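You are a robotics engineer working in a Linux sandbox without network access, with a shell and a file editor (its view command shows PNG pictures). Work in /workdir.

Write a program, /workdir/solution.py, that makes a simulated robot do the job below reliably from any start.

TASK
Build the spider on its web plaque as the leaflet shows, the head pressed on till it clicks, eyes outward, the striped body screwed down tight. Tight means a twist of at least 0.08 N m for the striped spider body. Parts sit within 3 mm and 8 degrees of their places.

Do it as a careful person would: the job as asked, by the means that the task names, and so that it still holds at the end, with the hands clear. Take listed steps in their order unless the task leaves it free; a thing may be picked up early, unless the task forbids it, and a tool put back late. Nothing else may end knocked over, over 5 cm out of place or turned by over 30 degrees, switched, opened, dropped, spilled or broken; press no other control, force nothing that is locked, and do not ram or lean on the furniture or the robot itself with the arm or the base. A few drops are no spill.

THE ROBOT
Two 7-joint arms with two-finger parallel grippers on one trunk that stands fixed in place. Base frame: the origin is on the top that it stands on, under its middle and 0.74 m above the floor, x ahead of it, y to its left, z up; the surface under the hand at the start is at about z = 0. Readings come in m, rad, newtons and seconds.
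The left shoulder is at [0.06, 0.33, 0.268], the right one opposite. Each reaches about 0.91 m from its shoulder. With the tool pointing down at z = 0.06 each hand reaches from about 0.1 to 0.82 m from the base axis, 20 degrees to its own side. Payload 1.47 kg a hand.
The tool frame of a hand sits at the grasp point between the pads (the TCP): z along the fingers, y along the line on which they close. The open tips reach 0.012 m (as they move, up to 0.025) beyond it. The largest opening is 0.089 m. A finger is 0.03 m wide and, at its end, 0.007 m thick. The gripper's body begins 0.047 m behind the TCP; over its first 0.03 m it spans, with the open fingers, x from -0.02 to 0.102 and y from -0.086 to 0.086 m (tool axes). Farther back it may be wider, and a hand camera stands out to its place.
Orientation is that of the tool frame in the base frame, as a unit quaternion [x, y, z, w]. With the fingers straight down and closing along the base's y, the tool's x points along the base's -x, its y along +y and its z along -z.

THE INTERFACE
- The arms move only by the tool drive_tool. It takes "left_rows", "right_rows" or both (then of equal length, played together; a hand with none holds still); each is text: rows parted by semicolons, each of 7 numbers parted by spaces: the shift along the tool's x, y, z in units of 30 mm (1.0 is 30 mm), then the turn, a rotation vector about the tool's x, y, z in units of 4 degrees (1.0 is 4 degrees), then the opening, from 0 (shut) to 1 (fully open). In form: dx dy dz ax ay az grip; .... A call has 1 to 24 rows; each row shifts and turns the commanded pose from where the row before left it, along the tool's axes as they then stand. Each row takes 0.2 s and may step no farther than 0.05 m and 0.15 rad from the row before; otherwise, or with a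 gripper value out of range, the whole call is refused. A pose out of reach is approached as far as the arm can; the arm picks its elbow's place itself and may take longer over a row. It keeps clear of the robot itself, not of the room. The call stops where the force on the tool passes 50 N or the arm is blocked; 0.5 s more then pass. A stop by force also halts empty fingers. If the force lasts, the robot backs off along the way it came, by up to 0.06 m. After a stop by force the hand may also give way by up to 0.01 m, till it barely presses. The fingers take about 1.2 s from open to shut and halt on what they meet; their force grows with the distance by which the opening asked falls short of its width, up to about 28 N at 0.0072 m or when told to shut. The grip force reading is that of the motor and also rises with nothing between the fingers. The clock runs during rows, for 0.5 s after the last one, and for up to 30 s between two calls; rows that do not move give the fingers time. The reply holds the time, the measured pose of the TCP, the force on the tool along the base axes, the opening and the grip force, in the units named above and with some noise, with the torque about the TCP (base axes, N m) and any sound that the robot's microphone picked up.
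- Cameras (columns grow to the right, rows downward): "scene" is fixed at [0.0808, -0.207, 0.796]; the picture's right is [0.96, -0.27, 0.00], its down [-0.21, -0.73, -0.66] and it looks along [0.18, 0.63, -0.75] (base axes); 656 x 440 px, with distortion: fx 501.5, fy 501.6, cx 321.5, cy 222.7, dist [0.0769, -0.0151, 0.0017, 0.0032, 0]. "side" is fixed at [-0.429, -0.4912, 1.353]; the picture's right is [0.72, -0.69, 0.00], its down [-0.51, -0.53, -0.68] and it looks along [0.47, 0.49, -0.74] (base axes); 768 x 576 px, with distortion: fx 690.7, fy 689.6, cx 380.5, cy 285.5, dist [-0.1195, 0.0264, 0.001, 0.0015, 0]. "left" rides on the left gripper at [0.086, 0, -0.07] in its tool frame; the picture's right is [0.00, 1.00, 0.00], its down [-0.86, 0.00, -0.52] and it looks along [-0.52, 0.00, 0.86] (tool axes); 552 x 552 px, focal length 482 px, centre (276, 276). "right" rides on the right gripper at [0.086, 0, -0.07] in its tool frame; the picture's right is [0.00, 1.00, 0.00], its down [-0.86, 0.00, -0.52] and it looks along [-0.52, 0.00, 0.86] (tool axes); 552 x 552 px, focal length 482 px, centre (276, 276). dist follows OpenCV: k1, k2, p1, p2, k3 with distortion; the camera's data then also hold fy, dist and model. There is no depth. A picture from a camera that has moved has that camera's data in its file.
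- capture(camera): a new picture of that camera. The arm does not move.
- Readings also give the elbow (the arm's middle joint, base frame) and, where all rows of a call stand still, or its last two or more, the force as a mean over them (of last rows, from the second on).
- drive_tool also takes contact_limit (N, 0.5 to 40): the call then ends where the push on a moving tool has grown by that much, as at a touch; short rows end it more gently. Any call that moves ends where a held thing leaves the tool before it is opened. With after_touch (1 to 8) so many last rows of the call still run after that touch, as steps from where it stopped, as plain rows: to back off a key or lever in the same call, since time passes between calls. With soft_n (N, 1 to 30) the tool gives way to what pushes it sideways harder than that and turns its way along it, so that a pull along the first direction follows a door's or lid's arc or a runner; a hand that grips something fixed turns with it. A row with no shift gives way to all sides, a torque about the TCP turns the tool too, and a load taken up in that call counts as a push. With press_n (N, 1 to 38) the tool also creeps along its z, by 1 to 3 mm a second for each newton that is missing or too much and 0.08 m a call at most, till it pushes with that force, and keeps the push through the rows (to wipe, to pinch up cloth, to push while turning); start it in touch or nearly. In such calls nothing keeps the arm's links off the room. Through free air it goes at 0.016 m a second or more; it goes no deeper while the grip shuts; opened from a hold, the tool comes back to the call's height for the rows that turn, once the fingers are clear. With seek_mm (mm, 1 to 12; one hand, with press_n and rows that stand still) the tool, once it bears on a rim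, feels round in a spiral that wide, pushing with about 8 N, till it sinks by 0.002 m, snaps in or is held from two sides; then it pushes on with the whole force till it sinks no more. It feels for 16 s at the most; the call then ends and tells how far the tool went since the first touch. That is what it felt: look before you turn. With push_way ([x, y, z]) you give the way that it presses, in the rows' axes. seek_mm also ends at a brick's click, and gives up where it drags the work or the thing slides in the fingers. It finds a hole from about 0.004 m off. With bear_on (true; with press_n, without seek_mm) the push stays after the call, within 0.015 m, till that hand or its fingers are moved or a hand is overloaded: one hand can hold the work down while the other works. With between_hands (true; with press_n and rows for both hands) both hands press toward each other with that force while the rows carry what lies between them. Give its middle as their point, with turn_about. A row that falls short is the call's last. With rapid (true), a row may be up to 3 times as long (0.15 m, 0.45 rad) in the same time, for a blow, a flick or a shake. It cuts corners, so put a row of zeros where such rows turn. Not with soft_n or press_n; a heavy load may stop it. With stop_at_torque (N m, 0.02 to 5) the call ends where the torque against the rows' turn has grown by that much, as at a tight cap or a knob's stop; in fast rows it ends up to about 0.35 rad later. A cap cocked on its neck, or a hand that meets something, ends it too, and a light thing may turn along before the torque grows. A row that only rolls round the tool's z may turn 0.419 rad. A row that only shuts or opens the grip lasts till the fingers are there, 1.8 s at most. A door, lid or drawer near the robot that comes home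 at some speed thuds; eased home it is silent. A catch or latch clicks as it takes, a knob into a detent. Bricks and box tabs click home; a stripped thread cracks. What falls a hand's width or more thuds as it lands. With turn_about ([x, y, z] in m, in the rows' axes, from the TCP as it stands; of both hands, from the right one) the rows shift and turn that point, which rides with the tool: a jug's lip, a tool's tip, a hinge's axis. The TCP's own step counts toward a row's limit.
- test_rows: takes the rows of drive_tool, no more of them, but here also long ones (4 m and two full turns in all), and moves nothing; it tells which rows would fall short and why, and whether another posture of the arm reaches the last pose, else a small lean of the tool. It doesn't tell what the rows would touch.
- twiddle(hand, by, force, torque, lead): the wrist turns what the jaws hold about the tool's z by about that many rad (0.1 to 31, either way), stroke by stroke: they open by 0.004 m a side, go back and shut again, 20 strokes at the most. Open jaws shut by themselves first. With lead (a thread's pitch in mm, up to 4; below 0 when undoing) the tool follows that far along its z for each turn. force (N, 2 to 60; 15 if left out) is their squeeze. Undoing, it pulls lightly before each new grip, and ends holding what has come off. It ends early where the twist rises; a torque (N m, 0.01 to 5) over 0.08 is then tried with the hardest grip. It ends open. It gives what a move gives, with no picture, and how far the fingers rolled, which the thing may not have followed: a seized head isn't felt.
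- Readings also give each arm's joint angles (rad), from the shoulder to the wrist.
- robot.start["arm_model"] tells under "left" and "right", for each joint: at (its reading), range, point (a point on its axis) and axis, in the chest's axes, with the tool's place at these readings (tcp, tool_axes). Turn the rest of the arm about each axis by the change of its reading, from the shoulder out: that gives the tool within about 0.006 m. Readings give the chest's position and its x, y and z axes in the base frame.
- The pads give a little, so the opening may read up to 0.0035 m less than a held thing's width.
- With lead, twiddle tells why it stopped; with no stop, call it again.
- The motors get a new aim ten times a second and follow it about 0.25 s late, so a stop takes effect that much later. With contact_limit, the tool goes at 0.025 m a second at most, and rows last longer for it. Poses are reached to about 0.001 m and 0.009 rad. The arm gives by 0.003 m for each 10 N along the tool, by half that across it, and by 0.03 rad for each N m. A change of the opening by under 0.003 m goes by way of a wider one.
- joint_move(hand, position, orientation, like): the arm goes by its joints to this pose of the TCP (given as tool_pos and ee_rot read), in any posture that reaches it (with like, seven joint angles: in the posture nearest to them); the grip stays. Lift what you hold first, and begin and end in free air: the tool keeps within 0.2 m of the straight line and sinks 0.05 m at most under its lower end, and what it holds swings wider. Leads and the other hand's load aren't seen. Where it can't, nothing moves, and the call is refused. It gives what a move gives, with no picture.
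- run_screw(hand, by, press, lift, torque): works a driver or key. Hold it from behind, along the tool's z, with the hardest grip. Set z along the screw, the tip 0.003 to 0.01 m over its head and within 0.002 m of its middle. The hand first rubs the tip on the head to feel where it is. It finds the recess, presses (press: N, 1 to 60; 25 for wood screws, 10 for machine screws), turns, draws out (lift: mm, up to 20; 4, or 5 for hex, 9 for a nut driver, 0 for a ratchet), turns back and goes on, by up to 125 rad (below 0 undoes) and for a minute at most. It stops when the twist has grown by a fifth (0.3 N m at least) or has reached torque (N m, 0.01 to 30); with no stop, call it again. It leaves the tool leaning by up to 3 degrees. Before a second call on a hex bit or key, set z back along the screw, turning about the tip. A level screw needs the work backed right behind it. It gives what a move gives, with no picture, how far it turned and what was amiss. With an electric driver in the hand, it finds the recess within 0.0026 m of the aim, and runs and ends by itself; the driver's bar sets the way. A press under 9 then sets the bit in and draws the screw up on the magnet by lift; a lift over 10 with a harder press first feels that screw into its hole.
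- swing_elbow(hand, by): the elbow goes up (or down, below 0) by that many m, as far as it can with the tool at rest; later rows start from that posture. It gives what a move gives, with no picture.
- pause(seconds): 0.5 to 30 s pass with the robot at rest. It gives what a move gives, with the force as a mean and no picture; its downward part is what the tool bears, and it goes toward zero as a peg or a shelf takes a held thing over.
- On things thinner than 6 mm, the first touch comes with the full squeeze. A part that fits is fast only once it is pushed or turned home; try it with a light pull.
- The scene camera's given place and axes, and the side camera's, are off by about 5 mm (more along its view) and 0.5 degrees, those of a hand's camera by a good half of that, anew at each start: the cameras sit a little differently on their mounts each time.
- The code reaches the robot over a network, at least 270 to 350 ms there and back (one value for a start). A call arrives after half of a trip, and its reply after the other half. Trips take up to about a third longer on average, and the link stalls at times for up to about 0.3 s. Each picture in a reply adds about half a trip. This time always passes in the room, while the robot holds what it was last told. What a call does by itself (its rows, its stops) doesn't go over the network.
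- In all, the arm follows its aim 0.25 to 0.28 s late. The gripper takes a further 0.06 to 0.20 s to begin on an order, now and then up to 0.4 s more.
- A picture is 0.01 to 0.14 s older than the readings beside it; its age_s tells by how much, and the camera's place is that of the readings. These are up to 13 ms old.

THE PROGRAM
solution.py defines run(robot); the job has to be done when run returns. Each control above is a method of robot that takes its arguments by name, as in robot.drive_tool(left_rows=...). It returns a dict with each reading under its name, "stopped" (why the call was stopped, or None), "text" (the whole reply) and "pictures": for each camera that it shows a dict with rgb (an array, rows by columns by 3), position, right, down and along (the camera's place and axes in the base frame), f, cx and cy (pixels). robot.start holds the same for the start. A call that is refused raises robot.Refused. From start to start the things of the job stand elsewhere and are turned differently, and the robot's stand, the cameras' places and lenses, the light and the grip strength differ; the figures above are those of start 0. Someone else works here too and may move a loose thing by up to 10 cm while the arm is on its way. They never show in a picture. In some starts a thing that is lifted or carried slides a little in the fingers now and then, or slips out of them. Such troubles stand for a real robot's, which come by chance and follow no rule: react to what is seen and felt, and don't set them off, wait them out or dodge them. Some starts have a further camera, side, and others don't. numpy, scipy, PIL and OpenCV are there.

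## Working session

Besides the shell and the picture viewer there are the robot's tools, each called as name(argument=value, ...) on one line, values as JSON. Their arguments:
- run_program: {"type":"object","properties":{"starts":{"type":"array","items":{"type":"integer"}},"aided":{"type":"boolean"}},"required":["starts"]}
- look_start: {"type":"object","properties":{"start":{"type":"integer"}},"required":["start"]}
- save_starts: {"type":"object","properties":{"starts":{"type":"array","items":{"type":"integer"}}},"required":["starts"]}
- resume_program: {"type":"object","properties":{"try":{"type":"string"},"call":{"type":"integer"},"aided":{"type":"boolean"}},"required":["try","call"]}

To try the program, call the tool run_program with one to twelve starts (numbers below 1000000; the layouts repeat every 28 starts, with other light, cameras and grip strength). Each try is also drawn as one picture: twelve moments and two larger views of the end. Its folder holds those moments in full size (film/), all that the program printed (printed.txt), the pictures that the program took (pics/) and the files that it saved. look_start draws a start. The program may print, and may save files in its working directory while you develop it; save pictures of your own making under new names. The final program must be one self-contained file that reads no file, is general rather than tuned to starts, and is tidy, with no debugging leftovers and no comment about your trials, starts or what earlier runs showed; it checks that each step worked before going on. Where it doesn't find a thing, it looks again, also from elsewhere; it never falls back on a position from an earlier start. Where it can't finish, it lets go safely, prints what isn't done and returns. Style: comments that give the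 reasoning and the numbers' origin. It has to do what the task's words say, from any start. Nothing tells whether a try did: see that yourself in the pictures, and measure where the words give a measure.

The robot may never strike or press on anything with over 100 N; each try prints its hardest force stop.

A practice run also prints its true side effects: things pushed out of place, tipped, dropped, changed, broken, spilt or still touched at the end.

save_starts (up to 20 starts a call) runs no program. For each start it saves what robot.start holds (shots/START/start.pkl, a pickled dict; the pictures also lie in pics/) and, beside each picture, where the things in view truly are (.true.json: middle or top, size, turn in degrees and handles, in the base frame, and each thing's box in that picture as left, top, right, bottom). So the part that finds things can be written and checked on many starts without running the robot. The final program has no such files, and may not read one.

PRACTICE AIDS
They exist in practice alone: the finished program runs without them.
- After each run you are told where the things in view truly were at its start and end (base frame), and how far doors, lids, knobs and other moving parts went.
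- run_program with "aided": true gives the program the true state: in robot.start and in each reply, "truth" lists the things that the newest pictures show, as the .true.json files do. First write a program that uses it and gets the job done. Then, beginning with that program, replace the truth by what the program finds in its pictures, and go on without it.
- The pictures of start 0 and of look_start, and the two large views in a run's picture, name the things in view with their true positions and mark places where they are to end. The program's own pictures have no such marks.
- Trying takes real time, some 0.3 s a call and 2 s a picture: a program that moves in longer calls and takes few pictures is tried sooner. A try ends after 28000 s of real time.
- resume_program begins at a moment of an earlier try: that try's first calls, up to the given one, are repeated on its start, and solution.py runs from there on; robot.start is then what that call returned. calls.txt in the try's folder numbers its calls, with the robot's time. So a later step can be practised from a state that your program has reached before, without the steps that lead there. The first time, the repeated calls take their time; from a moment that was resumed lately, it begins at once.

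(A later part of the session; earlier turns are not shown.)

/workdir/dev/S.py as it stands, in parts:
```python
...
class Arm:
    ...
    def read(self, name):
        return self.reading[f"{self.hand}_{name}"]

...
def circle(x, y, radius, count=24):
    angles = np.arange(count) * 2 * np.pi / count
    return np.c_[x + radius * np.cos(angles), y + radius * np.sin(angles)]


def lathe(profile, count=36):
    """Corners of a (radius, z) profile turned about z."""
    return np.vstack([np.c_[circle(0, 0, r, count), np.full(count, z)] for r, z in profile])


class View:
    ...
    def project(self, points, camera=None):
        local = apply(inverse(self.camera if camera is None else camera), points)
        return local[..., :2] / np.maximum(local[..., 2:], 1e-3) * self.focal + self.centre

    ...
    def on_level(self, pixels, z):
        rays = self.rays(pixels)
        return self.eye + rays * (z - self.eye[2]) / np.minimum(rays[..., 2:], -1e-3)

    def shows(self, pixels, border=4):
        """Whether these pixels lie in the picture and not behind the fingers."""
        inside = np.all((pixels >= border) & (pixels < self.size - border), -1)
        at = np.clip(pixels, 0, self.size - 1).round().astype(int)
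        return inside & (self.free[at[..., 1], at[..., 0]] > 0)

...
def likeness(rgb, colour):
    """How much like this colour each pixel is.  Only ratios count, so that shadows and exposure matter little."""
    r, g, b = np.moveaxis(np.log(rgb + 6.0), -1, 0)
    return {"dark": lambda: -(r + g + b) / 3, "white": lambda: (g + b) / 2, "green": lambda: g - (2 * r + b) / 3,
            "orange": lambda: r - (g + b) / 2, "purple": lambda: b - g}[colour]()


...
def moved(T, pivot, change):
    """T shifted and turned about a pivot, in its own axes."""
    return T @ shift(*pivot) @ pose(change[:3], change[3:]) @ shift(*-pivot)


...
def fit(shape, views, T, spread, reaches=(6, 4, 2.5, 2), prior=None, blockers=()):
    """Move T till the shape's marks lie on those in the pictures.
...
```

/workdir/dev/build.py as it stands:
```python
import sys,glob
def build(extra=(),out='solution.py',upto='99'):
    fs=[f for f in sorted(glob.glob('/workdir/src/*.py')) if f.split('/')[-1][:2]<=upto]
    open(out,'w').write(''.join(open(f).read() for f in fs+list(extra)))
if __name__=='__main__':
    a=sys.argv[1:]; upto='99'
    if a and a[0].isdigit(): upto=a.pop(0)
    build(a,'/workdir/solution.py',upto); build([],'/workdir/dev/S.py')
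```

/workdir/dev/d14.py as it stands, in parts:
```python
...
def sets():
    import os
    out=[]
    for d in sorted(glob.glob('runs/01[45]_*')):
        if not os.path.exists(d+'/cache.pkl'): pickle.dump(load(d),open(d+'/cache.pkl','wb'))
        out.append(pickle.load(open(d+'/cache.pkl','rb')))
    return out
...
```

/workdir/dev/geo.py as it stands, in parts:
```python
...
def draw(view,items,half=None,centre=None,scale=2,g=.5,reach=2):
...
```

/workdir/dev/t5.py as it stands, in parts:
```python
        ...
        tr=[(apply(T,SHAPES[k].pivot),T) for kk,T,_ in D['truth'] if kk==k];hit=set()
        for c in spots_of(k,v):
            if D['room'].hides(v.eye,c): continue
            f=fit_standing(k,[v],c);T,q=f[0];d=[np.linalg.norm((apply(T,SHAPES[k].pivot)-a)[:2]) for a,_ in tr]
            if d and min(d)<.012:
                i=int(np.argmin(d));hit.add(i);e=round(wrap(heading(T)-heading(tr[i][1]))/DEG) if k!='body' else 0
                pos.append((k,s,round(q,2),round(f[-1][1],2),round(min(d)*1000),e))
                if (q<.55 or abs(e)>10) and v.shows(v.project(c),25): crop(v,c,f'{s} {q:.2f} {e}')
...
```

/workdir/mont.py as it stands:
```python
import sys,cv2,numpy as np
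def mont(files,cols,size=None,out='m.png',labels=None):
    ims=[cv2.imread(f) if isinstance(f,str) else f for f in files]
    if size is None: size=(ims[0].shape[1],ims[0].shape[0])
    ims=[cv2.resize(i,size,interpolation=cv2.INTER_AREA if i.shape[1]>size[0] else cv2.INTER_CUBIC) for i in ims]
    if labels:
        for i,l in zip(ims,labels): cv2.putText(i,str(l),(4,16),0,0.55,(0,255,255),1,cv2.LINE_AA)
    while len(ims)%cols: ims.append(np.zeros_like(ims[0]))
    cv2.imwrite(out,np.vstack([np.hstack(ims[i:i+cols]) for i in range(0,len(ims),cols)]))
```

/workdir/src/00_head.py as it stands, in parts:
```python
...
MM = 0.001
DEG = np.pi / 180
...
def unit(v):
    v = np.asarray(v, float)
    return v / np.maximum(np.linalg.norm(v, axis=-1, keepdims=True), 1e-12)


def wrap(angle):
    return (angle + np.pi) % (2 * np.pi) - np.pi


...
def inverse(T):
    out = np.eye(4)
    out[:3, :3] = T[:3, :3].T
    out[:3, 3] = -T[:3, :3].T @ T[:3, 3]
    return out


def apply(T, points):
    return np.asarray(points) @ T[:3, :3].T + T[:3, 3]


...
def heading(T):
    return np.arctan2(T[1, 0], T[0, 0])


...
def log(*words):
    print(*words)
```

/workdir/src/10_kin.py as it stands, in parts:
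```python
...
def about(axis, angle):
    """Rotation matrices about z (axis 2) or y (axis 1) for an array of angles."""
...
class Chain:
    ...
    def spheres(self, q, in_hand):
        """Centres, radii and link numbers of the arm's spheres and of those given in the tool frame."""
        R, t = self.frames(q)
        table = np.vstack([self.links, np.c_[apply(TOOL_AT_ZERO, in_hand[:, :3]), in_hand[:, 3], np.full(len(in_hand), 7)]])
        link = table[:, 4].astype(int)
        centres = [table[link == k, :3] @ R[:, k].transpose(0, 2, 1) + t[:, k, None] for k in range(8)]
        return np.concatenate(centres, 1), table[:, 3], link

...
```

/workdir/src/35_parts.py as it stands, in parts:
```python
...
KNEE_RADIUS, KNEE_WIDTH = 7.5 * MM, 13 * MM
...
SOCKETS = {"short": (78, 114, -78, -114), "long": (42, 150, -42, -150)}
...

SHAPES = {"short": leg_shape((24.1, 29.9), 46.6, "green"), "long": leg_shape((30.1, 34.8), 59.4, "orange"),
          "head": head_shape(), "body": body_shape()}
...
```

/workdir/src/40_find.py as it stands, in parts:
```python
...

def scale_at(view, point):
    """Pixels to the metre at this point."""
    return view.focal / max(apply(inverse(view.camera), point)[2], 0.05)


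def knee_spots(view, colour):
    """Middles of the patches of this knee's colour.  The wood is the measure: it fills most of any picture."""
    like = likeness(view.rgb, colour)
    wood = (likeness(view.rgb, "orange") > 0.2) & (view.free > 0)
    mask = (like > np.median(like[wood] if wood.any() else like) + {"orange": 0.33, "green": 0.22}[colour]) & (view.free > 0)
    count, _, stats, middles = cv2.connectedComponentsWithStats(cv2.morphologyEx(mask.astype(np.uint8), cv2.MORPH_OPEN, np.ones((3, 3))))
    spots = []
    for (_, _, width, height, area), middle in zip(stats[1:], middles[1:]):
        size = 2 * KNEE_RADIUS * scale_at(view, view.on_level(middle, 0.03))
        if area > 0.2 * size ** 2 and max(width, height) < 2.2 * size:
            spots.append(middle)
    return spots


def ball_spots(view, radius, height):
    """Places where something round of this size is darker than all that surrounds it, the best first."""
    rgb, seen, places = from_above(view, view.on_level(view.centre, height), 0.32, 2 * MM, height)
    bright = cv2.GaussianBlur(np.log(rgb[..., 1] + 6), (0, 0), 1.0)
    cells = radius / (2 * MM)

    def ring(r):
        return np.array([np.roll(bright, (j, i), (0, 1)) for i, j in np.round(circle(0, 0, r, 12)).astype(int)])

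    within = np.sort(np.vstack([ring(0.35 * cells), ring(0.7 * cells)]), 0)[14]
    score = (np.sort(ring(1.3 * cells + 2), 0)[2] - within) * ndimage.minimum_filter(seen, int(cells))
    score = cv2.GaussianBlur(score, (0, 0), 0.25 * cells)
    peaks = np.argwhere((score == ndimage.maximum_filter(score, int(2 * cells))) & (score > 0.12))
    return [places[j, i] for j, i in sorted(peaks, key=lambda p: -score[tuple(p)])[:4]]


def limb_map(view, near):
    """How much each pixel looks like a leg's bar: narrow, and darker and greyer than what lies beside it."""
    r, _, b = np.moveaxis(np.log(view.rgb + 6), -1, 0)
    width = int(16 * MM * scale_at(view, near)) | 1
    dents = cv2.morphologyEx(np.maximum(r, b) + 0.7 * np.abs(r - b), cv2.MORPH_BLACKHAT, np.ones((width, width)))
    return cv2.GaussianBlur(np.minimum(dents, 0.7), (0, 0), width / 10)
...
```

View /workdir/pics/v1.png

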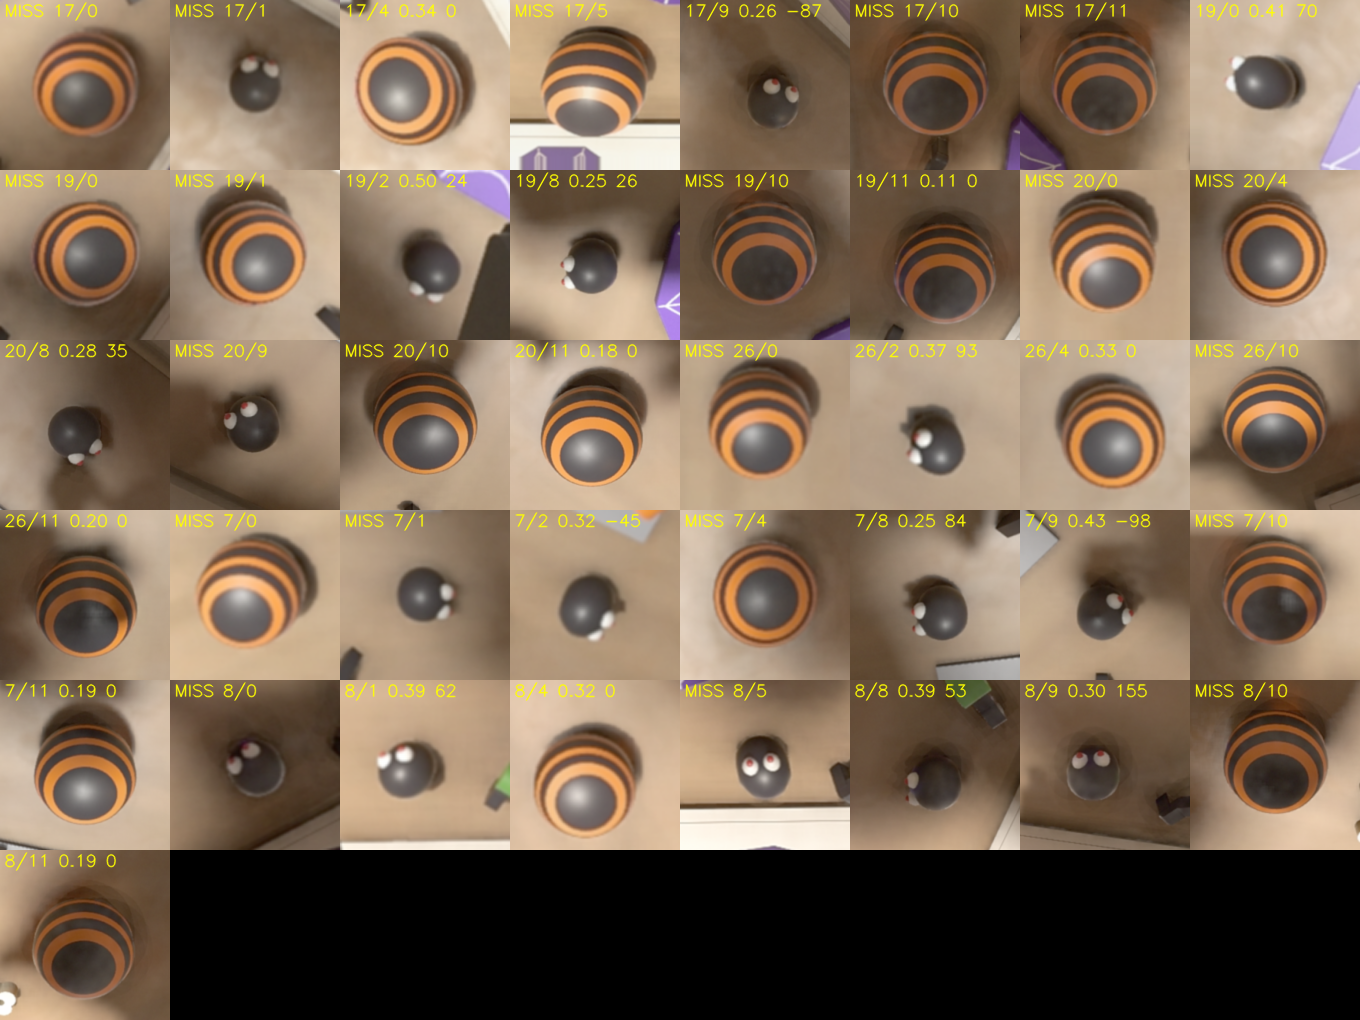

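```bash
cd /workdir && python3 - <<'E'
p='src/40_find.py';s=open(p).read()
i=s.index('def scale_at(')
s=s[:i]+'''def scale_at(view, point):
    """Pixels to the metre at this point."""
    return view.focal / max(apply(inverse(view.camera), point)[2], 0.05)


def beyond_wood(view, colour):
    """How much more of this colour each pixel has than the wood, which fills most of any picture."""
    like, wood = likeness(view.rgb, colour), (likeness(view.rgb, "orange") > 0.2) & (view.free > 0)
    return (like - np.median(like[wood] if wood.any() else like)) * view.free


def patches(mask):
    """Middle, greatest width and area of each patch of a mask."""
    for border in cv2.findContours(mask.astype(np.uint8), cv2.RETR_EXTERNAL, cv2.CHAIN_APPROX_SIMPLE)[0]:
        middle, radius = cv2.minEnclosingCircle(border)
        yield np.array(middle), 2 * radius + 1, cv2.contourArea(cv2.convexHull(border))


def knee_spots(view, colour):
    """Pixels in the middle of knee-sized patches of this colour."""
    mask = ndimage.binary_opening(beyond_wood(view, colour) > {"orange": 0.3, "green": 0.22}[colour], np.ones((3, 3)))
    for middle, width, area in patches(mask):
        size = 2 * KNEE_RADIUS * scale_at(view, view.on_level(middle, 0.03))
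        if area > 0.17 * size ** 2 and width < 2.0 * size:
            yield middle


def body_spots(view):
    """Pixels in the middle of orange rings as large as the body's."""
    mask = ndimage.binary_opening(beyond_wood(view, "orange") > 0.25, np.ones((2, 2)))
    for middle, width, area in patches(mask):
        size = 0.054 * scale_at(view, view.on_level(middle, 0.02))
        if area > 0.15 * size ** 2 and 0.55 * size < width < 1.4 * size:
            yield middle


def head_spots(view):
    """Pixels where a ball of the head's size is darker than what lies just outside its rim, nearly all round."""
    pixels = np.moveaxis(np.mgrid[0:view.size:2, 0:view.size:2], 0, -1)[..., ::-1]
    centres = view.on_level(pixels, SHAPES["head"].pivot[2])
    sight = unit(centres - view.eye)
    right = unit(np.cross(view.camera[:3, 1], sight))
    down = np.cross(sight, right)
    red = cv2.GaussianBlur(np.log(view.rgb[..., 0] + 6), (0, 0), 0.8)

    def ring(radius):
        return np.array([cv2.remap(red, view.project(centres + x * right + y * down).astype(np.float32), None,
                                   cv2.INTER_LINEAR, borderMode=cv2.BORDER_REPLICATE) for x, y in circle(0, 0, radius, 14)])

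    inner, outer, middle = ring(11.5 * MM), ring(16.5 * MM), ring(6 * MM)
    rim = np.sort(np.clip(outer - inner, -0.1, 0.5), 0)[3:].mean(0)        # the eyes may spoil three of the fourteen
    filled = np.clip(np.median(outer, 0) - np.sort(middle, 0)[7], 0, 0.5)
    score = cv2.GaussianBlur(np.minimum(rim, filled), (0, 0), 1.0) * view.shows(pixels)
    score *= np.linalg.norm(centres - view.eye, axis=2) < 0.7
    peaks = np.argwhere((score == ndimage.maximum_filter(score, 15)) & (score > 0.2))
    return [pixels[j, i] for j, i in sorted(peaks, key=lambda p: -score[tuple(p)])[:3]]


def spots_of(kind, view):
    """Pixels at which the pivot of a part of this kind may be."""
    if kind in SOCKETS:
        return list(knee_spots(view, SHAPES[kind].solids[-1].colour))
    return list(head_spots(view) if kind == "head" else body_spots(view))


def telltale(kind, view, near):
    """A map of the picture that is high on this kind's marks, and the marks: places, outward normals, weights."""
    shape = SHAPES[kind]
    if kind == "head":                    # the eyes are bright, but greyer than the wood
        look = likeness(view.rgb, "white") - likeness(view.rgb, "orange")
        places = shape.pivot + 1.15 * (shape.spheres[1:, :3] - shape.pivot)
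        return look, places, unit(places - shape.pivot), np.ones(2)
    if kind == "body":                    # the stripes, less the dark bands between them
        bands = [(r, z, 1 if k % 2 else -1) for k, (r, z) in enumerate(BODY_BANDS)]
        places = lathe([band[:2] for band in bands], 20)
        look = np.clip(beyond_wood(view, "orange"), -0.3, 0.5)
        return look, places, unit(places - shape.pivot), np.repeat([band[2] for band in bands], 20)
    r, _, b = np.moveaxis(np.log(view.rgb + 6), -1, 0)       # a bar is narrow, and darker and greyer than its ground
    width = int(16 * MM * scale_at(view, near)) | 1
    dents = cv2.morphologyEx(np.maximum(r, b) + 0.7 * np.abs(r - b), cv2.MORPH_BLACKHAT, np.ones((width, width)))
    places = shape.spheres[np.linalg.norm(shape.spheres[:, :3] - shape.pivot, axis=1) > 10 * MM, :3]
    return cv2.GaussianBlur(np.minimum(dents, 0.7), (0, 0), width / 10), places, 0 * places, np.ones(len(places))


def likely_poses(kind, views, centres, turns, count):
    """The best few poses, unlike each other, with the pivot at one of these centres and one of these rotations."""
    pivot, score = SHAPES[kind].pivot, 0
    for view in views:
        look, places, normals, weights = telltale(kind, view, centres[0])
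        pixels = view.project(centres[:, None, None] + (places - pivot) @ turns.transpose(0, 2, 1))
        values = ndimage.map_coordinates(look, [pixels[..., 1], pixels[..., 0]], order=1, mode="nearest")
        facing = normals @ turns.transpose(0, 2, 1) @ unit(view.eye - centres[0])
        usable = view.shows(pixels) & (facing > (0.15 if kind == "body" else -0.35))
        score = score + np.where(usable, values, values[usable].mean() if usable.any() else 0) @ weights
    chosen = []
    for i in np.argsort(-score.max(0)):
        if len(chosen) < count and all(np.trace(turns[i].T @ T[:3, :3]) < 1 + 2 * np.cos(25 * DEG) for T in chosen):
            T = np.eye(4)
            T[:3, :3], T[:3, 3] = turns[i], centres[score[:, i].argmax()] - turns[i] @ pivot
            chosen.append(T)
    return chosen


def around(centre, reach, step):
    """A level grid of places round a centre."""
    ticks = np.arange(-reach, reach + step / 2, step)
    return centre + np.array([(x, y, 0) for x in ticks for y in ticks])


# How far a standing part may be from a first guess.  A leg may have one end or both on a holder's 4 mm plate.
STANDING = {"short": [.005, .005, .003, .01, .06, .15], "long": [.005, .005, .003, .01, .06, .15],
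            "head": [.005, .005, .002, .01, .01, .2], "body": [.005, .005, .002, .01, .01, .001]}


def fit_standing(kind, view, spot, blockers=()):
    """The pose of a part that stands with its pivot near this pixel, and the share of its outline that fits."""
    shape, turns = SHAPES[kind], about(2, np.arange(0, 360, 4) * DEG)
    centre = view.on_level(spot, shape.pivot[2])
    if kind == "body":
        guesses = likely_poses(kind, [view], around(centre, 14 * MM, MM), turns[:1], 1)
    elif kind == "head":
        guesses = likely_poses(kind, [view], centre[None], turns, 2)
    else:                                 # from above, a leg looks much the same either way round
        guesses = likely_poses(kind, [view], around(centre, 2 * MM, 2 * MM), turns, 1)
        guesses.append(moved(guesses[0], shape.pivot, [0, 0, 0, 0, 0, np.pi]))
    first = float(np.clip((2 if kind == "body" else 3.5) * MM * scale_at(view, centre), 4, 12))
    return max((fit(shape, [view], T, STANDING[kind], (first, first * 0.6, 3, 2), blockers=blockers) for T in guesses),
               key=lambda found: found[1])
'''
open(p,'w').write(s)
p='src/35_parts.py';s=open(p).read()
s=s.replace('''SHAPES = {''','''# Radius and height of the middle of each of the body's bands.
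BODY_BANDS = np.array([(24.6, 9), (27.1, 16.9), (27, 23), (24.9, 29), (22.4, 33), (18.3, 37), (9, 40.8)]) * MM
SHAPES = {''')
open(p,'w').write(s)
p='dev/t5.py';s=open(p).read()
s=s.replace("for c in spots_of(k,v):","for u in spots_of(k,v):\n            c=v.on_level(u,SHAPES[k].pivot[2])").replace("f=fit_standing(k,[v],c);T,q=f[0]","T,q=fit_standing(k,v,u)").replace("round(f[-1][1],2),","0,")
open(p,'w').write(s)
E
python3 dev/build.py; python3 dev/t5.py head,body
```

```text
69.1766881942749 72 215
miss []
neg [(0.5, 'head', '26/0'), (0.48, 'head', '8/5'), (0.46, 'head', '17/2'), (0.46, 'head', '17/0'), (0.45, 'head', '26/9'), (0.43, 'head', '17/1'), (0.42, 'head', '8/4'), (0.42, 'head', '19/1'), (0.41, 'head', '20/0'), (0.41, 'head', '17/3'), (0.4, 'head', '20/3'), (0.39, 'head', '7/4'), (0.38, 'head', '8/6'), (0.38, 'head', '26/4'), (0.38, 'head', '19/0')]
head [0.32 0.62 0.8  0.98] err [1.  2.4 6. ] bad [('17/9', 0.61, 0, 1, -51), ('19/1', 0.73, 0, 6, 94), ('20/9', 0.32, 0, 5, 76), ('7/9', 0.63, 0, 0, -52), ('8/0', 0.53, 0, 0, -174), ('8/5', 0.78, 0, 2, 118)]
body [0.13 0.71 0.81 0.98] err [1. 2. 8.] bad [('17/10', 0.14, 0, 7, 0), ('7/10', 0.15, 0, 8, 0), ('7/11', 0.13, 0, 7, 0)]
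```

View /workdir/pics/v1.png

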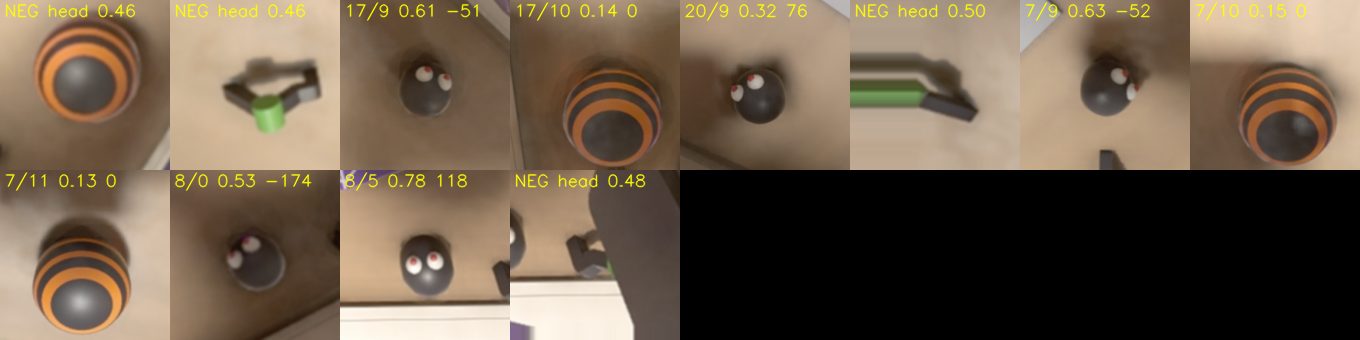

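```bash
cd /workdir && python3 - <<'E'
p='src/40_find.py';s=open(p).read()
s=s.replace('''        look = likeness(view.rgb, "white") - likeness(view.rgb, "orange")
        places = shape.pivot + 1.15 * (shape.spheres[1:, :3] - shape.pivot)
        return look, places, unit(places - shape.pivot), np.ones(2)
''','''        look = likeness(view.rgb, "white") - 1.5 * np.clip(likeness(view.rgb, "orange"), 0.1, 0.6)
        places = np.vstack([eye.corners[32:64:2] for eye in shape.solids[1:]])
        return look, places, unit(places - shape.pivot), np.ones(len(places))
''')
s=s.replace("(facing > (0.15 if kind == \"body\" else -0.35))","(facing > (0.15 if kind == \"body\" else -0.15))")
s=s.replace("values[usable].mean() if usable.any() else 0","np.median(values[usable]) if usable.any() else 0")
open(p,'w').write(s)
E
python3 dev/build.py; python3 dev/t5.py head & (sed 's/v1.png/v2.png/' dev/t5.py > dev/t5b.py; python3 dev/t5b.py short,long); wait
```

```text
29.388901472091675 130 50
miss [('long', '17/2'), ('long', '17/11'), ('long', '19/2'), ('long', '20/2'), ('long', '26/0')]
neg [(0.4, 'long', '19/4'), (0.31, 'long', '19/4'), (0.29, 'long', '8/0'), (0.28, 'long', '19/0'), (0.27, 'long', '20/1'), (0.24, 'long', '19/5'), (0.23, 'long', '8/3'), (0.23, 'long', '19/2'), (0.22, 'long', '20/1'), (0.22, 'long', '17/5'), (0.21, 'long', '19/7'), (0.21, 'long', '17/5'), (0.2, 'long', '8/1'), (0.2, 'long', '26/2'), (0.2, 'long', '17/7')]
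short [0.22 0.54 0.82 0.99] err [2. 4. 6.] bad [('19/0', 0.4, 0, 1, -13), ('20/4', 0.51, 0, 5, 177), ('20/11', 0.22, 0, 2, 18), ('26/4', 0.25, 0, 4, -80), ('26/9', 0.35, 0, 6, -12), ('7/2', 0.41, 0, 3, -153), ('8/3', 0.4, 0, 5, -176), ('8/8', 0.52, 0, 2, -1)]
long [0.21 0.48 0.81 0.99] err [2. 3. 8.] bad [('17/4', 0.43, 0, 1, -169), ('17/7', 0.53, 0, 1, 3), ('19/1', 0.6, 0, 3, 177), ('19/1', 0.43, 0, 3, -172), ('20/1', 0.33, 0, 4, -178), ('20/1', 0.75, 0, 1, 178), ('20/2', 0.44, 0, 3, 7), ('26/8', 0.51, 0, 1, 0), ('7/0', 0.61, 0, 3, 179), ('7/6', 0.25, 0, 3, 176), ('7/9', 0.21, 0, 8, -141), ('8/0', 0.78, 0, 2, 178), ('8/2', 0.54, 0, 1, 0)]
49.56418442726135 27 176
miss []
neg [(0.57, 'head', '19/0'), (0.48, 'head', '8/4'), (0.47, 'head', '26/0'), (0.43, 'head', '17/0'), (0.42, 'head', '8/5'), (0.42, 'head', '19/1'), (0.41, 'head', '7/4'), (0.41, 'head', '26/0'), (0.4, 'head', '7/6'), (0.4, 'head', '20/3'), (0.4, 'head', '20/0'), (0.39, 'head', '8/6'), (0.38, 'head', '7/3'), (0.38, 'head', '26/3'), (0.38, 'head', '17/4')]
head [0.26 0.51 0.75 0.98] err [1.  2.4 6. ] bad [('17/1', 0.53, 0, 1, 177), ('17/9', 0.54, 0, 2, -71), ('19/1', 0.59, 0, 6, 123), ('19/9', 0.49, 0, 1, 177), ('20/9', 0.26, 0, 6, -120), ('26/2', 0.67, 0, 2, 69), ('7/9', 0.64, 0, 0, -52), ('8/0', 0.53, 0, 0, 165), ('8/5', 0.75, 0, 2, 113), ('8/8', 0.37, 0, 1, 122), ('8/9', 0.59, 0, 1, 112)]
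```

View /workdir/pics/v2.png

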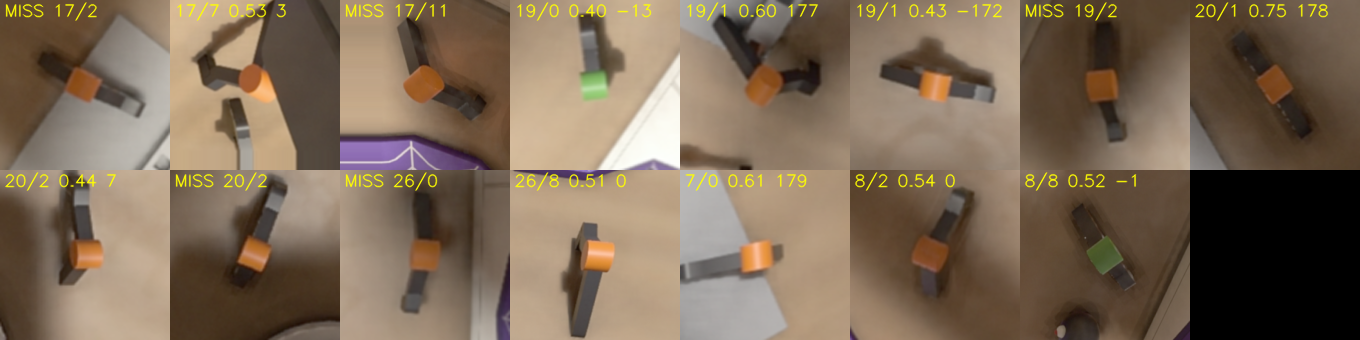

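```bash
cd /workdir && python3 - <<'E'
p='src/40_find.py';s=open(p).read()
s=s.replace('''    if kind == "head":                    # the eyes are bright, but greyer than the wood
        look = likeness(view.rgb, "white") - 1.5 * np.clip(likeness(view.rgb, "orange"), 0.1, 0.6)
        places = np.vstack([eye.corners[32:64:2] for eye in shape.solids[1:]])
        return look, places, unit(places - shape.pivot), np.ones(len(places))
''','''    r, _, b = np.moveaxis(np.log(view.rgb + 6), -1, 0)
    if kind == "head":                    # the eyes are small, and bluer than both the head and the wood
        width = int(11 * MM * scale_at(view, near)) | 1
        look = np.minimum(cv2.morphologyEx(b, cv2.MORPH_TOPHAT, np.ones((width, width))), 0.8)
        places = np.vstack([eye.corners[16:48:2] for eye in shape.solids[1:]])
        return look, places, unit(places - shape.pivot), np.ones(len(places))
''')
s=s.replace('''    r, _, b = np.moveaxis(np.log(view.rgb + 6), -1, 0)       # a bar is narrow, and darker and greyer than its ground
    width = int(16 * MM * scale_at(view, near)) | 1
''','''    width = int(16 * MM * scale_at(view, near)) | 1          # a bar is narrow, and darker and greyer than its ground
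''')
a=s.index('def beyond_wood(');b=s.index('def head_spots(')
s=s[:a]+'''def beyond_wood(view, colour):
    """How much more of this colour each pixel has than the wood, which fills most of any picture."""
    like, wood = likeness(view.rgb, colour), (likeness(view.rgb, "orange") > 0.2) & (view.free > 0)
    return (like - np.median(like[wood] if wood.any() else like)) * view.free


def colour_spots(view, colour, size, least, most):
    """Pixels in the middle of patches of this colour that are between `least` and `most` times this size across.

    Wood in shadow is more orange than wood in the light, so several thresholds are tried.
    """
    excess, found = cv2.GaussianBlur(beyond_wood(view, colour), (0, 0), 0.7), []
    for threshold in {"orange": (0.27, 0.4, 0.55), "green": (0.2, 0.35)}[colour]:
        mask = ndimage.binary_opening(excess > threshold, np.ones((2, 2))).astype(np.uint8)
        for border in cv2.findContours(mask, cv2.RETR_EXTERNAL, cv2.CHAIN_APPROX_SIMPLE)[0]:
            middle, radius = cv2.minEnclosingCircle(border)
            across = size * scale_at(view, view.on_level(middle, 0.025))
            area = cv2.contourArea(cv2.convexHull(border))
            if least < 2 * radius / across < most and area > 0.35 * (least * across) ** 2:
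                found.append((area / (np.pi * radius ** 2), np.array(middle), across))
    spots = []
    for _, middle, across in sorted(found, key=lambda f: -f[0]):      # the roundest first
        if all(np.linalg.norm(middle - other) > 0.5 * across for other in spots):
            spots.append(middle)
    return spots


'''+s[b:]
s=s.replace('''        return list(knee_spots(view, SHAPES[kind].solids[-1].colour))
    return list(head_spots(view) if kind == "head" else body_spots(view))''','''        return colour_spots(view, SHAPES[kind].solids[-1].colour, 2 * KNEE_RADIUS, 0.7, 2.0)
    return head_spots(view) if kind == "head" else colour_spots(view, "orange", 54 * MM, 0.6, 1.4)''')
open(p,'w').write(s)
E
python3 dev/build.py; python3 dev/t5.py head & (sed 's/v1.png/v2.png/' dev/t5.py > dev/t5b.py; python3 dev/t5b.py short,long,body); wait
```

```text
40.200490951538086 168 116
miss []
neg [(0.38, 'long', '17/7'), (0.32, 'long', '17/3'), (0.31, 'long', '8/3'), (0.31, 'long', '19/0'), (0.29, 'long', '8/5'), (0.28, 'long', '26/8'), (0.28, 'long', '26/1'), (0.28, 'body', '17/6'), (0.26, 'long', '7/0'), (0.26, 'long', '17/3'), (0.25, 'long', '17/11'), (0.25, 'long', '17/1'), (0.24, 'long', '20/0'), (0.24, 'long', '19/5'), (0.24, 'long', '19/2')]
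short [0.19 0.52 0.82 0.99] err [2. 4. 6.] bad [('19/0', 0.45, 0, 1, 180), ('19/4', 0.53, 0, 1, 0), ('20/11', 0.26, 0, 2, 18), ('26/4', 0.19, 0, 6, 104), ('26/9', 0.39, 0, 6, -11), ('7/2', 0.38, 0, 2, -153), ('8/0', 0.34, 0, 5, 10), ('8/2', 0.73, 0, 0, -180), ('8/3', 0.38, 0, 6, -176), ('8/8', 0.52, 0, 2, -1)]
long [0.18 0.41 0.78 0.99] err [ 2.   3.5 10. ] bad [('17/2', 0.33, 0, 3, -8), ('17/2', 0.39, 0, 3, 5), ('17/4', 0.43, 0, 1, -169), ('17/7', 0.49, 0, 2, 6), ('19/1', 0.6, 0, 3, 177), ('19/1', 0.42, 0, 3, -172), ('19/1', 0.29, 0, 10, 4), ('20/1', 0.34, 0, 4, -178), ('20/1', 0.75, 0, 1, 178), ('20/2', 0.44, 0, 3, 7), ('20/2', 0.46, 0, 2, 174), ('20/2', 0.37, 0, 2, 11), ('26/4', 0.63, 0, 3, -180), ('26/8', 0.53, 0, 2, -2), ('7/0', 0.6, 0, 2, 179), ('7/6', 0.29, 0, 2, 177), ('7/9', 0.53, 0, 7, -2), ('8/0', 0.78, 0, 2, 178), ('8/2', 0.47, 0, 3, -6), ('8/2', 0.54, 0, 1, 0), ('8/2', 0.58, 0, 2, -176), ('8/7', 0.18, 0, 6, -46)]
body [0.18 0.72 0.81 0.98] err [1. 2. 8.] bad [('20/10', 0.18, 0, 8, 0)]
41.09854054450989 27 176
miss []
neg [(0.54, 'head', '8/4'), (0.49, 'head', '26/4'), (0.49, 'head', '19/3'), (0.49, 'head', '17/3'), (0.48, 'head', '19/1'), (0.47, 'head', '26/0'), (0.46, 'head', '17/2'), (0.42, 'head', '20/3'), (0.42, 'head', '17/0'), (0.41, 'head', '7/4'), (0.41, 'head', '26/9'), (0.4, 'head', '26/0'), (0.4, 'head', '20/3'), (0.4, 'head', '20/0'), (0.4, 'head', '17/3')]
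head [0.33 0.63 0.8  0.98] err [1.  2.4 6. ] bad [('19/1', 0.62, 0, 6, 99), ('20/9', 0.33, 0, 5, 76), ('8/0', 0.49, 0, 0, 147), ('8/9', 0.71, 0, 1, 51)]
```

```bash
cd /workdir && cat > dev/t6.py <<'E'
from d14 import *
A={D['name'][14:]:D for D in sets()};ims=[]
for s,n in (('8',9),('20',9),('8',0),('19',1)):
    D=A[s];v=D['views'][n][1];T0=[T for k,T,_ in D['truth'] if k=='head'][0];c=apply(T0,SHAPES['head'].pivot)
    u=min(spots_of('head',v),key=lambda u:np.linalg.norm(u-v.project(c)));print(s,n,'spot err mm',(v.on_level(u,c[2])-c)*1000)
    T,q=fit_standing('head',v,u);T1,q1=fit(SHAPES['head'],[v],T0,STANDING['head']);print(q,q1,round(wrap(heading(T1)-heading(T0))/DEG,1),[round(wrap(heading(g)-heading(T0))/DEG) for g in likely_poses('head',[v],v.on_level(u,c[2])[None],about(2,np.arange(0,360,4)*DEG),5)])
    h=int(.025*scale_at(v,c));look=telltale('head',v,c)[0]
    ims+=[draw(v,[(SHAPES['head'],T)],h,c,4),draw(v,[(SHAPES['head'],T1)],h,c,4),cv2.cvtColor((cv2.getRectSubPix(look,(2*h,2*h),tuple(map(float,v.project(c))))*300).astype(np.uint8),cv2.COLOR_GRAY2BGR)[::-1,::-1]]
mont([np.ascontiguousarray(i) for i in ims],6,(260,260),'pics/v1.png')
E
python3 dev/t6.py
```

```text
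8 9 spot err mm [-2.03  1.14  0.  ]
0.7087378640776699 0.8388324532739374 -1.3 [107, 75, 135, 11, 163]
20 9 spot err mm [ 2.4  -7.29  0.  ]
0.3287155743614315 0.7545454545454545 -0.4 [26, 90, 54, -2, -30]
8 0 spot err mm [-2.13  0.89  0.  ]
0.48733900188986945 0.5192307692307693 -0.3 [147, 75, 175, 15, 119]
19 1 spot err mm [4.5  5.23 0.  ]
0.625 0.8095238095238095 -0.6 [157, 101, -107, -55, 129]
```

View /workdir/pics/v1.png

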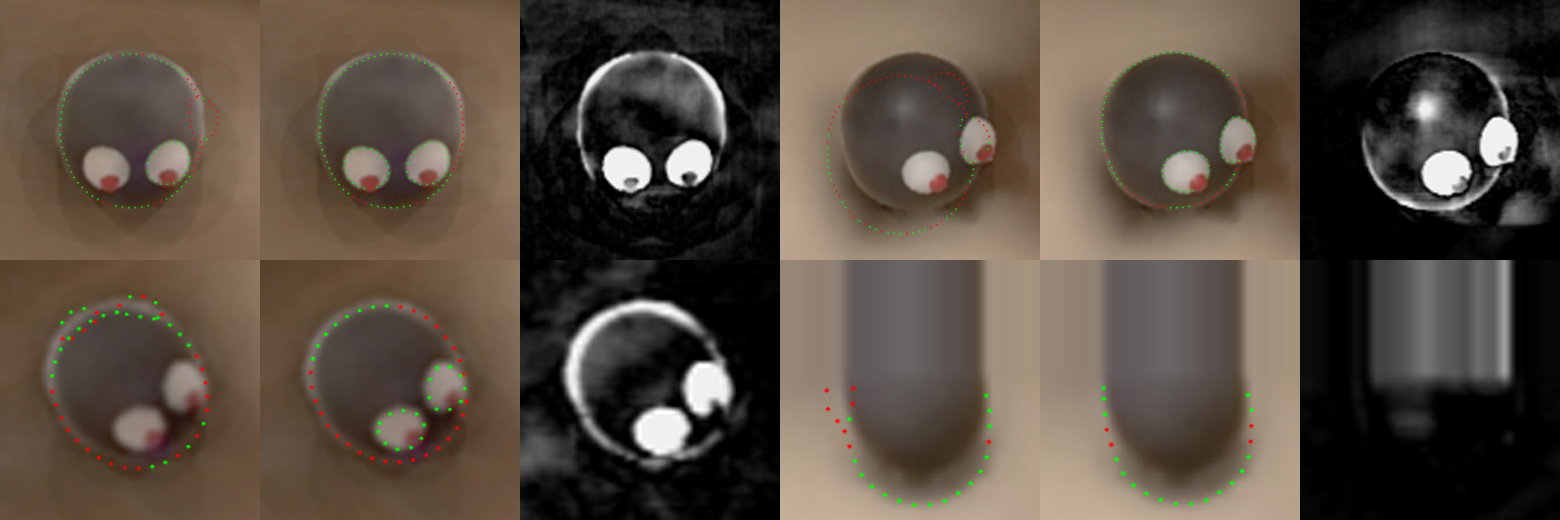

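```bash
cd /workdir && python3 - <<'E'
p='src/40_find.py';s=open(p).read()
s=s.replace('''        look = np.minimum(cv2.morphologyEx(b, cv2.MORPH_TOPHAT, np.ones((width, width))), 0.8)
''','''        look = np.minimum(cv2.morphologyEx(b, cv2.MORPH_TOPHAT, np.ones((width, width))), 0.8)
        look = cv2.morphologyEx(look, cv2.MORPH_OPEN, np.ones((width // 4 | 1,) * 2))      # without the rim's sheen
''')
s=s.replace('''        score = score + np.where(usable, values, np.median(values[usable]) if usable.any() else 0) @ weights
''','''        score = score + np.where(usable, values, 0.3 * values[usable].mean() if usable.any() else 0) @ weights
''')
s=s.replace("guesses = likely_poses(kind, [view], centre[None], turns, 2)","guesses = likely_poses(kind, [view], around(centre, 7.5 * MM, 1.5 * MM), turns, 2)\n        guesses += likely_poses(kind, [view], centre[None], turns, 1)")
open(p,'w').write(s)
E
python3 dev/build.py; python3 dev/t5.py head & (python3 dev/t5b.py short,long,body | cut -c1-900); wait
```

```text
45.728386878967285 168 116
miss []
neg [(0.38, 'long', '17/7'), (0.31, 'long', '8/3'), (0.31, 'long', '19/0'), (0.28, 'long', '26/8'), (0.28, 'body', '17/6'), (0.26, 'long', '7/0'), (0.26, 'long', '17/3'), (0.25, 'long', '17/11'), (0.25, 'long', '17/1'), (0.24, 'long', '20/0'), (0.24, 'long', '19/5'), (0.24, 'long', '19/2'), (0.23, 'long', '19/2'), (0.23, 'long', '19/1'), (0.23, 'long', '17/4')]
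short [0.19 0.57 0.82 0.99] err [2. 4. 6.] bad [('19/0', 0.45, 0, 1, 180), ('19/4', 0.53, 0, 1, 0), ('20/11', 0.26, 0, 2, 18), ('26/4', 0.19, 0, 6, 104), ('7/2', 0.38, 0, 2, -153), ('8/0', 0.34, 0, 5, 10), ('8/2', 0.73, 0, 0, -180), ('8/3', 0.38, 0, 6, -176), ('8/8', 0.52, 0, 2, -1)]
long [0.18 0.41 0.78 0.99] err [ 2.   3.5 10. ] bad [('17/2', 0.33, 0, 3, -8), ('17/2', 0.39, 0, 3, 5), ('17/4', 0.43, 0, 1, -169), ('17/7', 0.5, 0, 2, 7), ('19/1', 0.6, 0, 3, 177), ('19/1', 0.42, 0, 3, -172), ('19/1', 0.29, 0, 10, 4), ('20/1', 0.34, 0, 4, -178), ('20/1', 0.75, 0, 1, 178), ('20/2', 0.44, 0, 3, 7), ('20/2', 0.46, 0, 2, 174), ('20/2', 0.37, 0, 2, 11), ('26/4', 0.63, 0, 3, -180), ('26/8', 0.53, 0, 2, -2), ('7/0', 0.6, 0, 2, 179), ('7/6', 0.29, 0, 2, 177), ('7/9', 0.53, 0, 7, -2), ('8/0', 0.78, 0, 2, 178), ('8/2', 0.47, 0, 3, -6), ('8/2', 0.54, 0, 1, 0), ('8/2', 0.58, 0, 2, -176), ('8/7', 0.18, 0, 6, -46)]
body [0.18 0.72 0.81 0.98] err [1. 2. 8.] bad [('20/10', 0.18, 0, 8, 0)]
71.63964200019836 28 175
miss []
neg [(0.49, 'head', '26/4'), (0.49, 'head', '17/3'), (0.48, 'head', '19/1'), (0.46, 'head', '26/9'), (0.46, 'head', '26/2'), (0.46, 'head', '20/3'), (0.46, 'head', '17/2'), (0.45, 'head', '26/0'), (0.45, 'head', '19/4'), (0.44, 'head', '7/0'), (0.42, 'head', '17/3'), (0.41, 'head', '7/4'), (0.41, 'head', '19/0'), (0.4, 'head', '20/0'), (0.4, 'head', '17/0')]
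head [0.45 0.73 0.82 1.  ] err [ 1.  3. 11.] bad [('19/1', 0.58, 0, 2, -145), ('7/9', 0.45, 0, 11, -98)]
```

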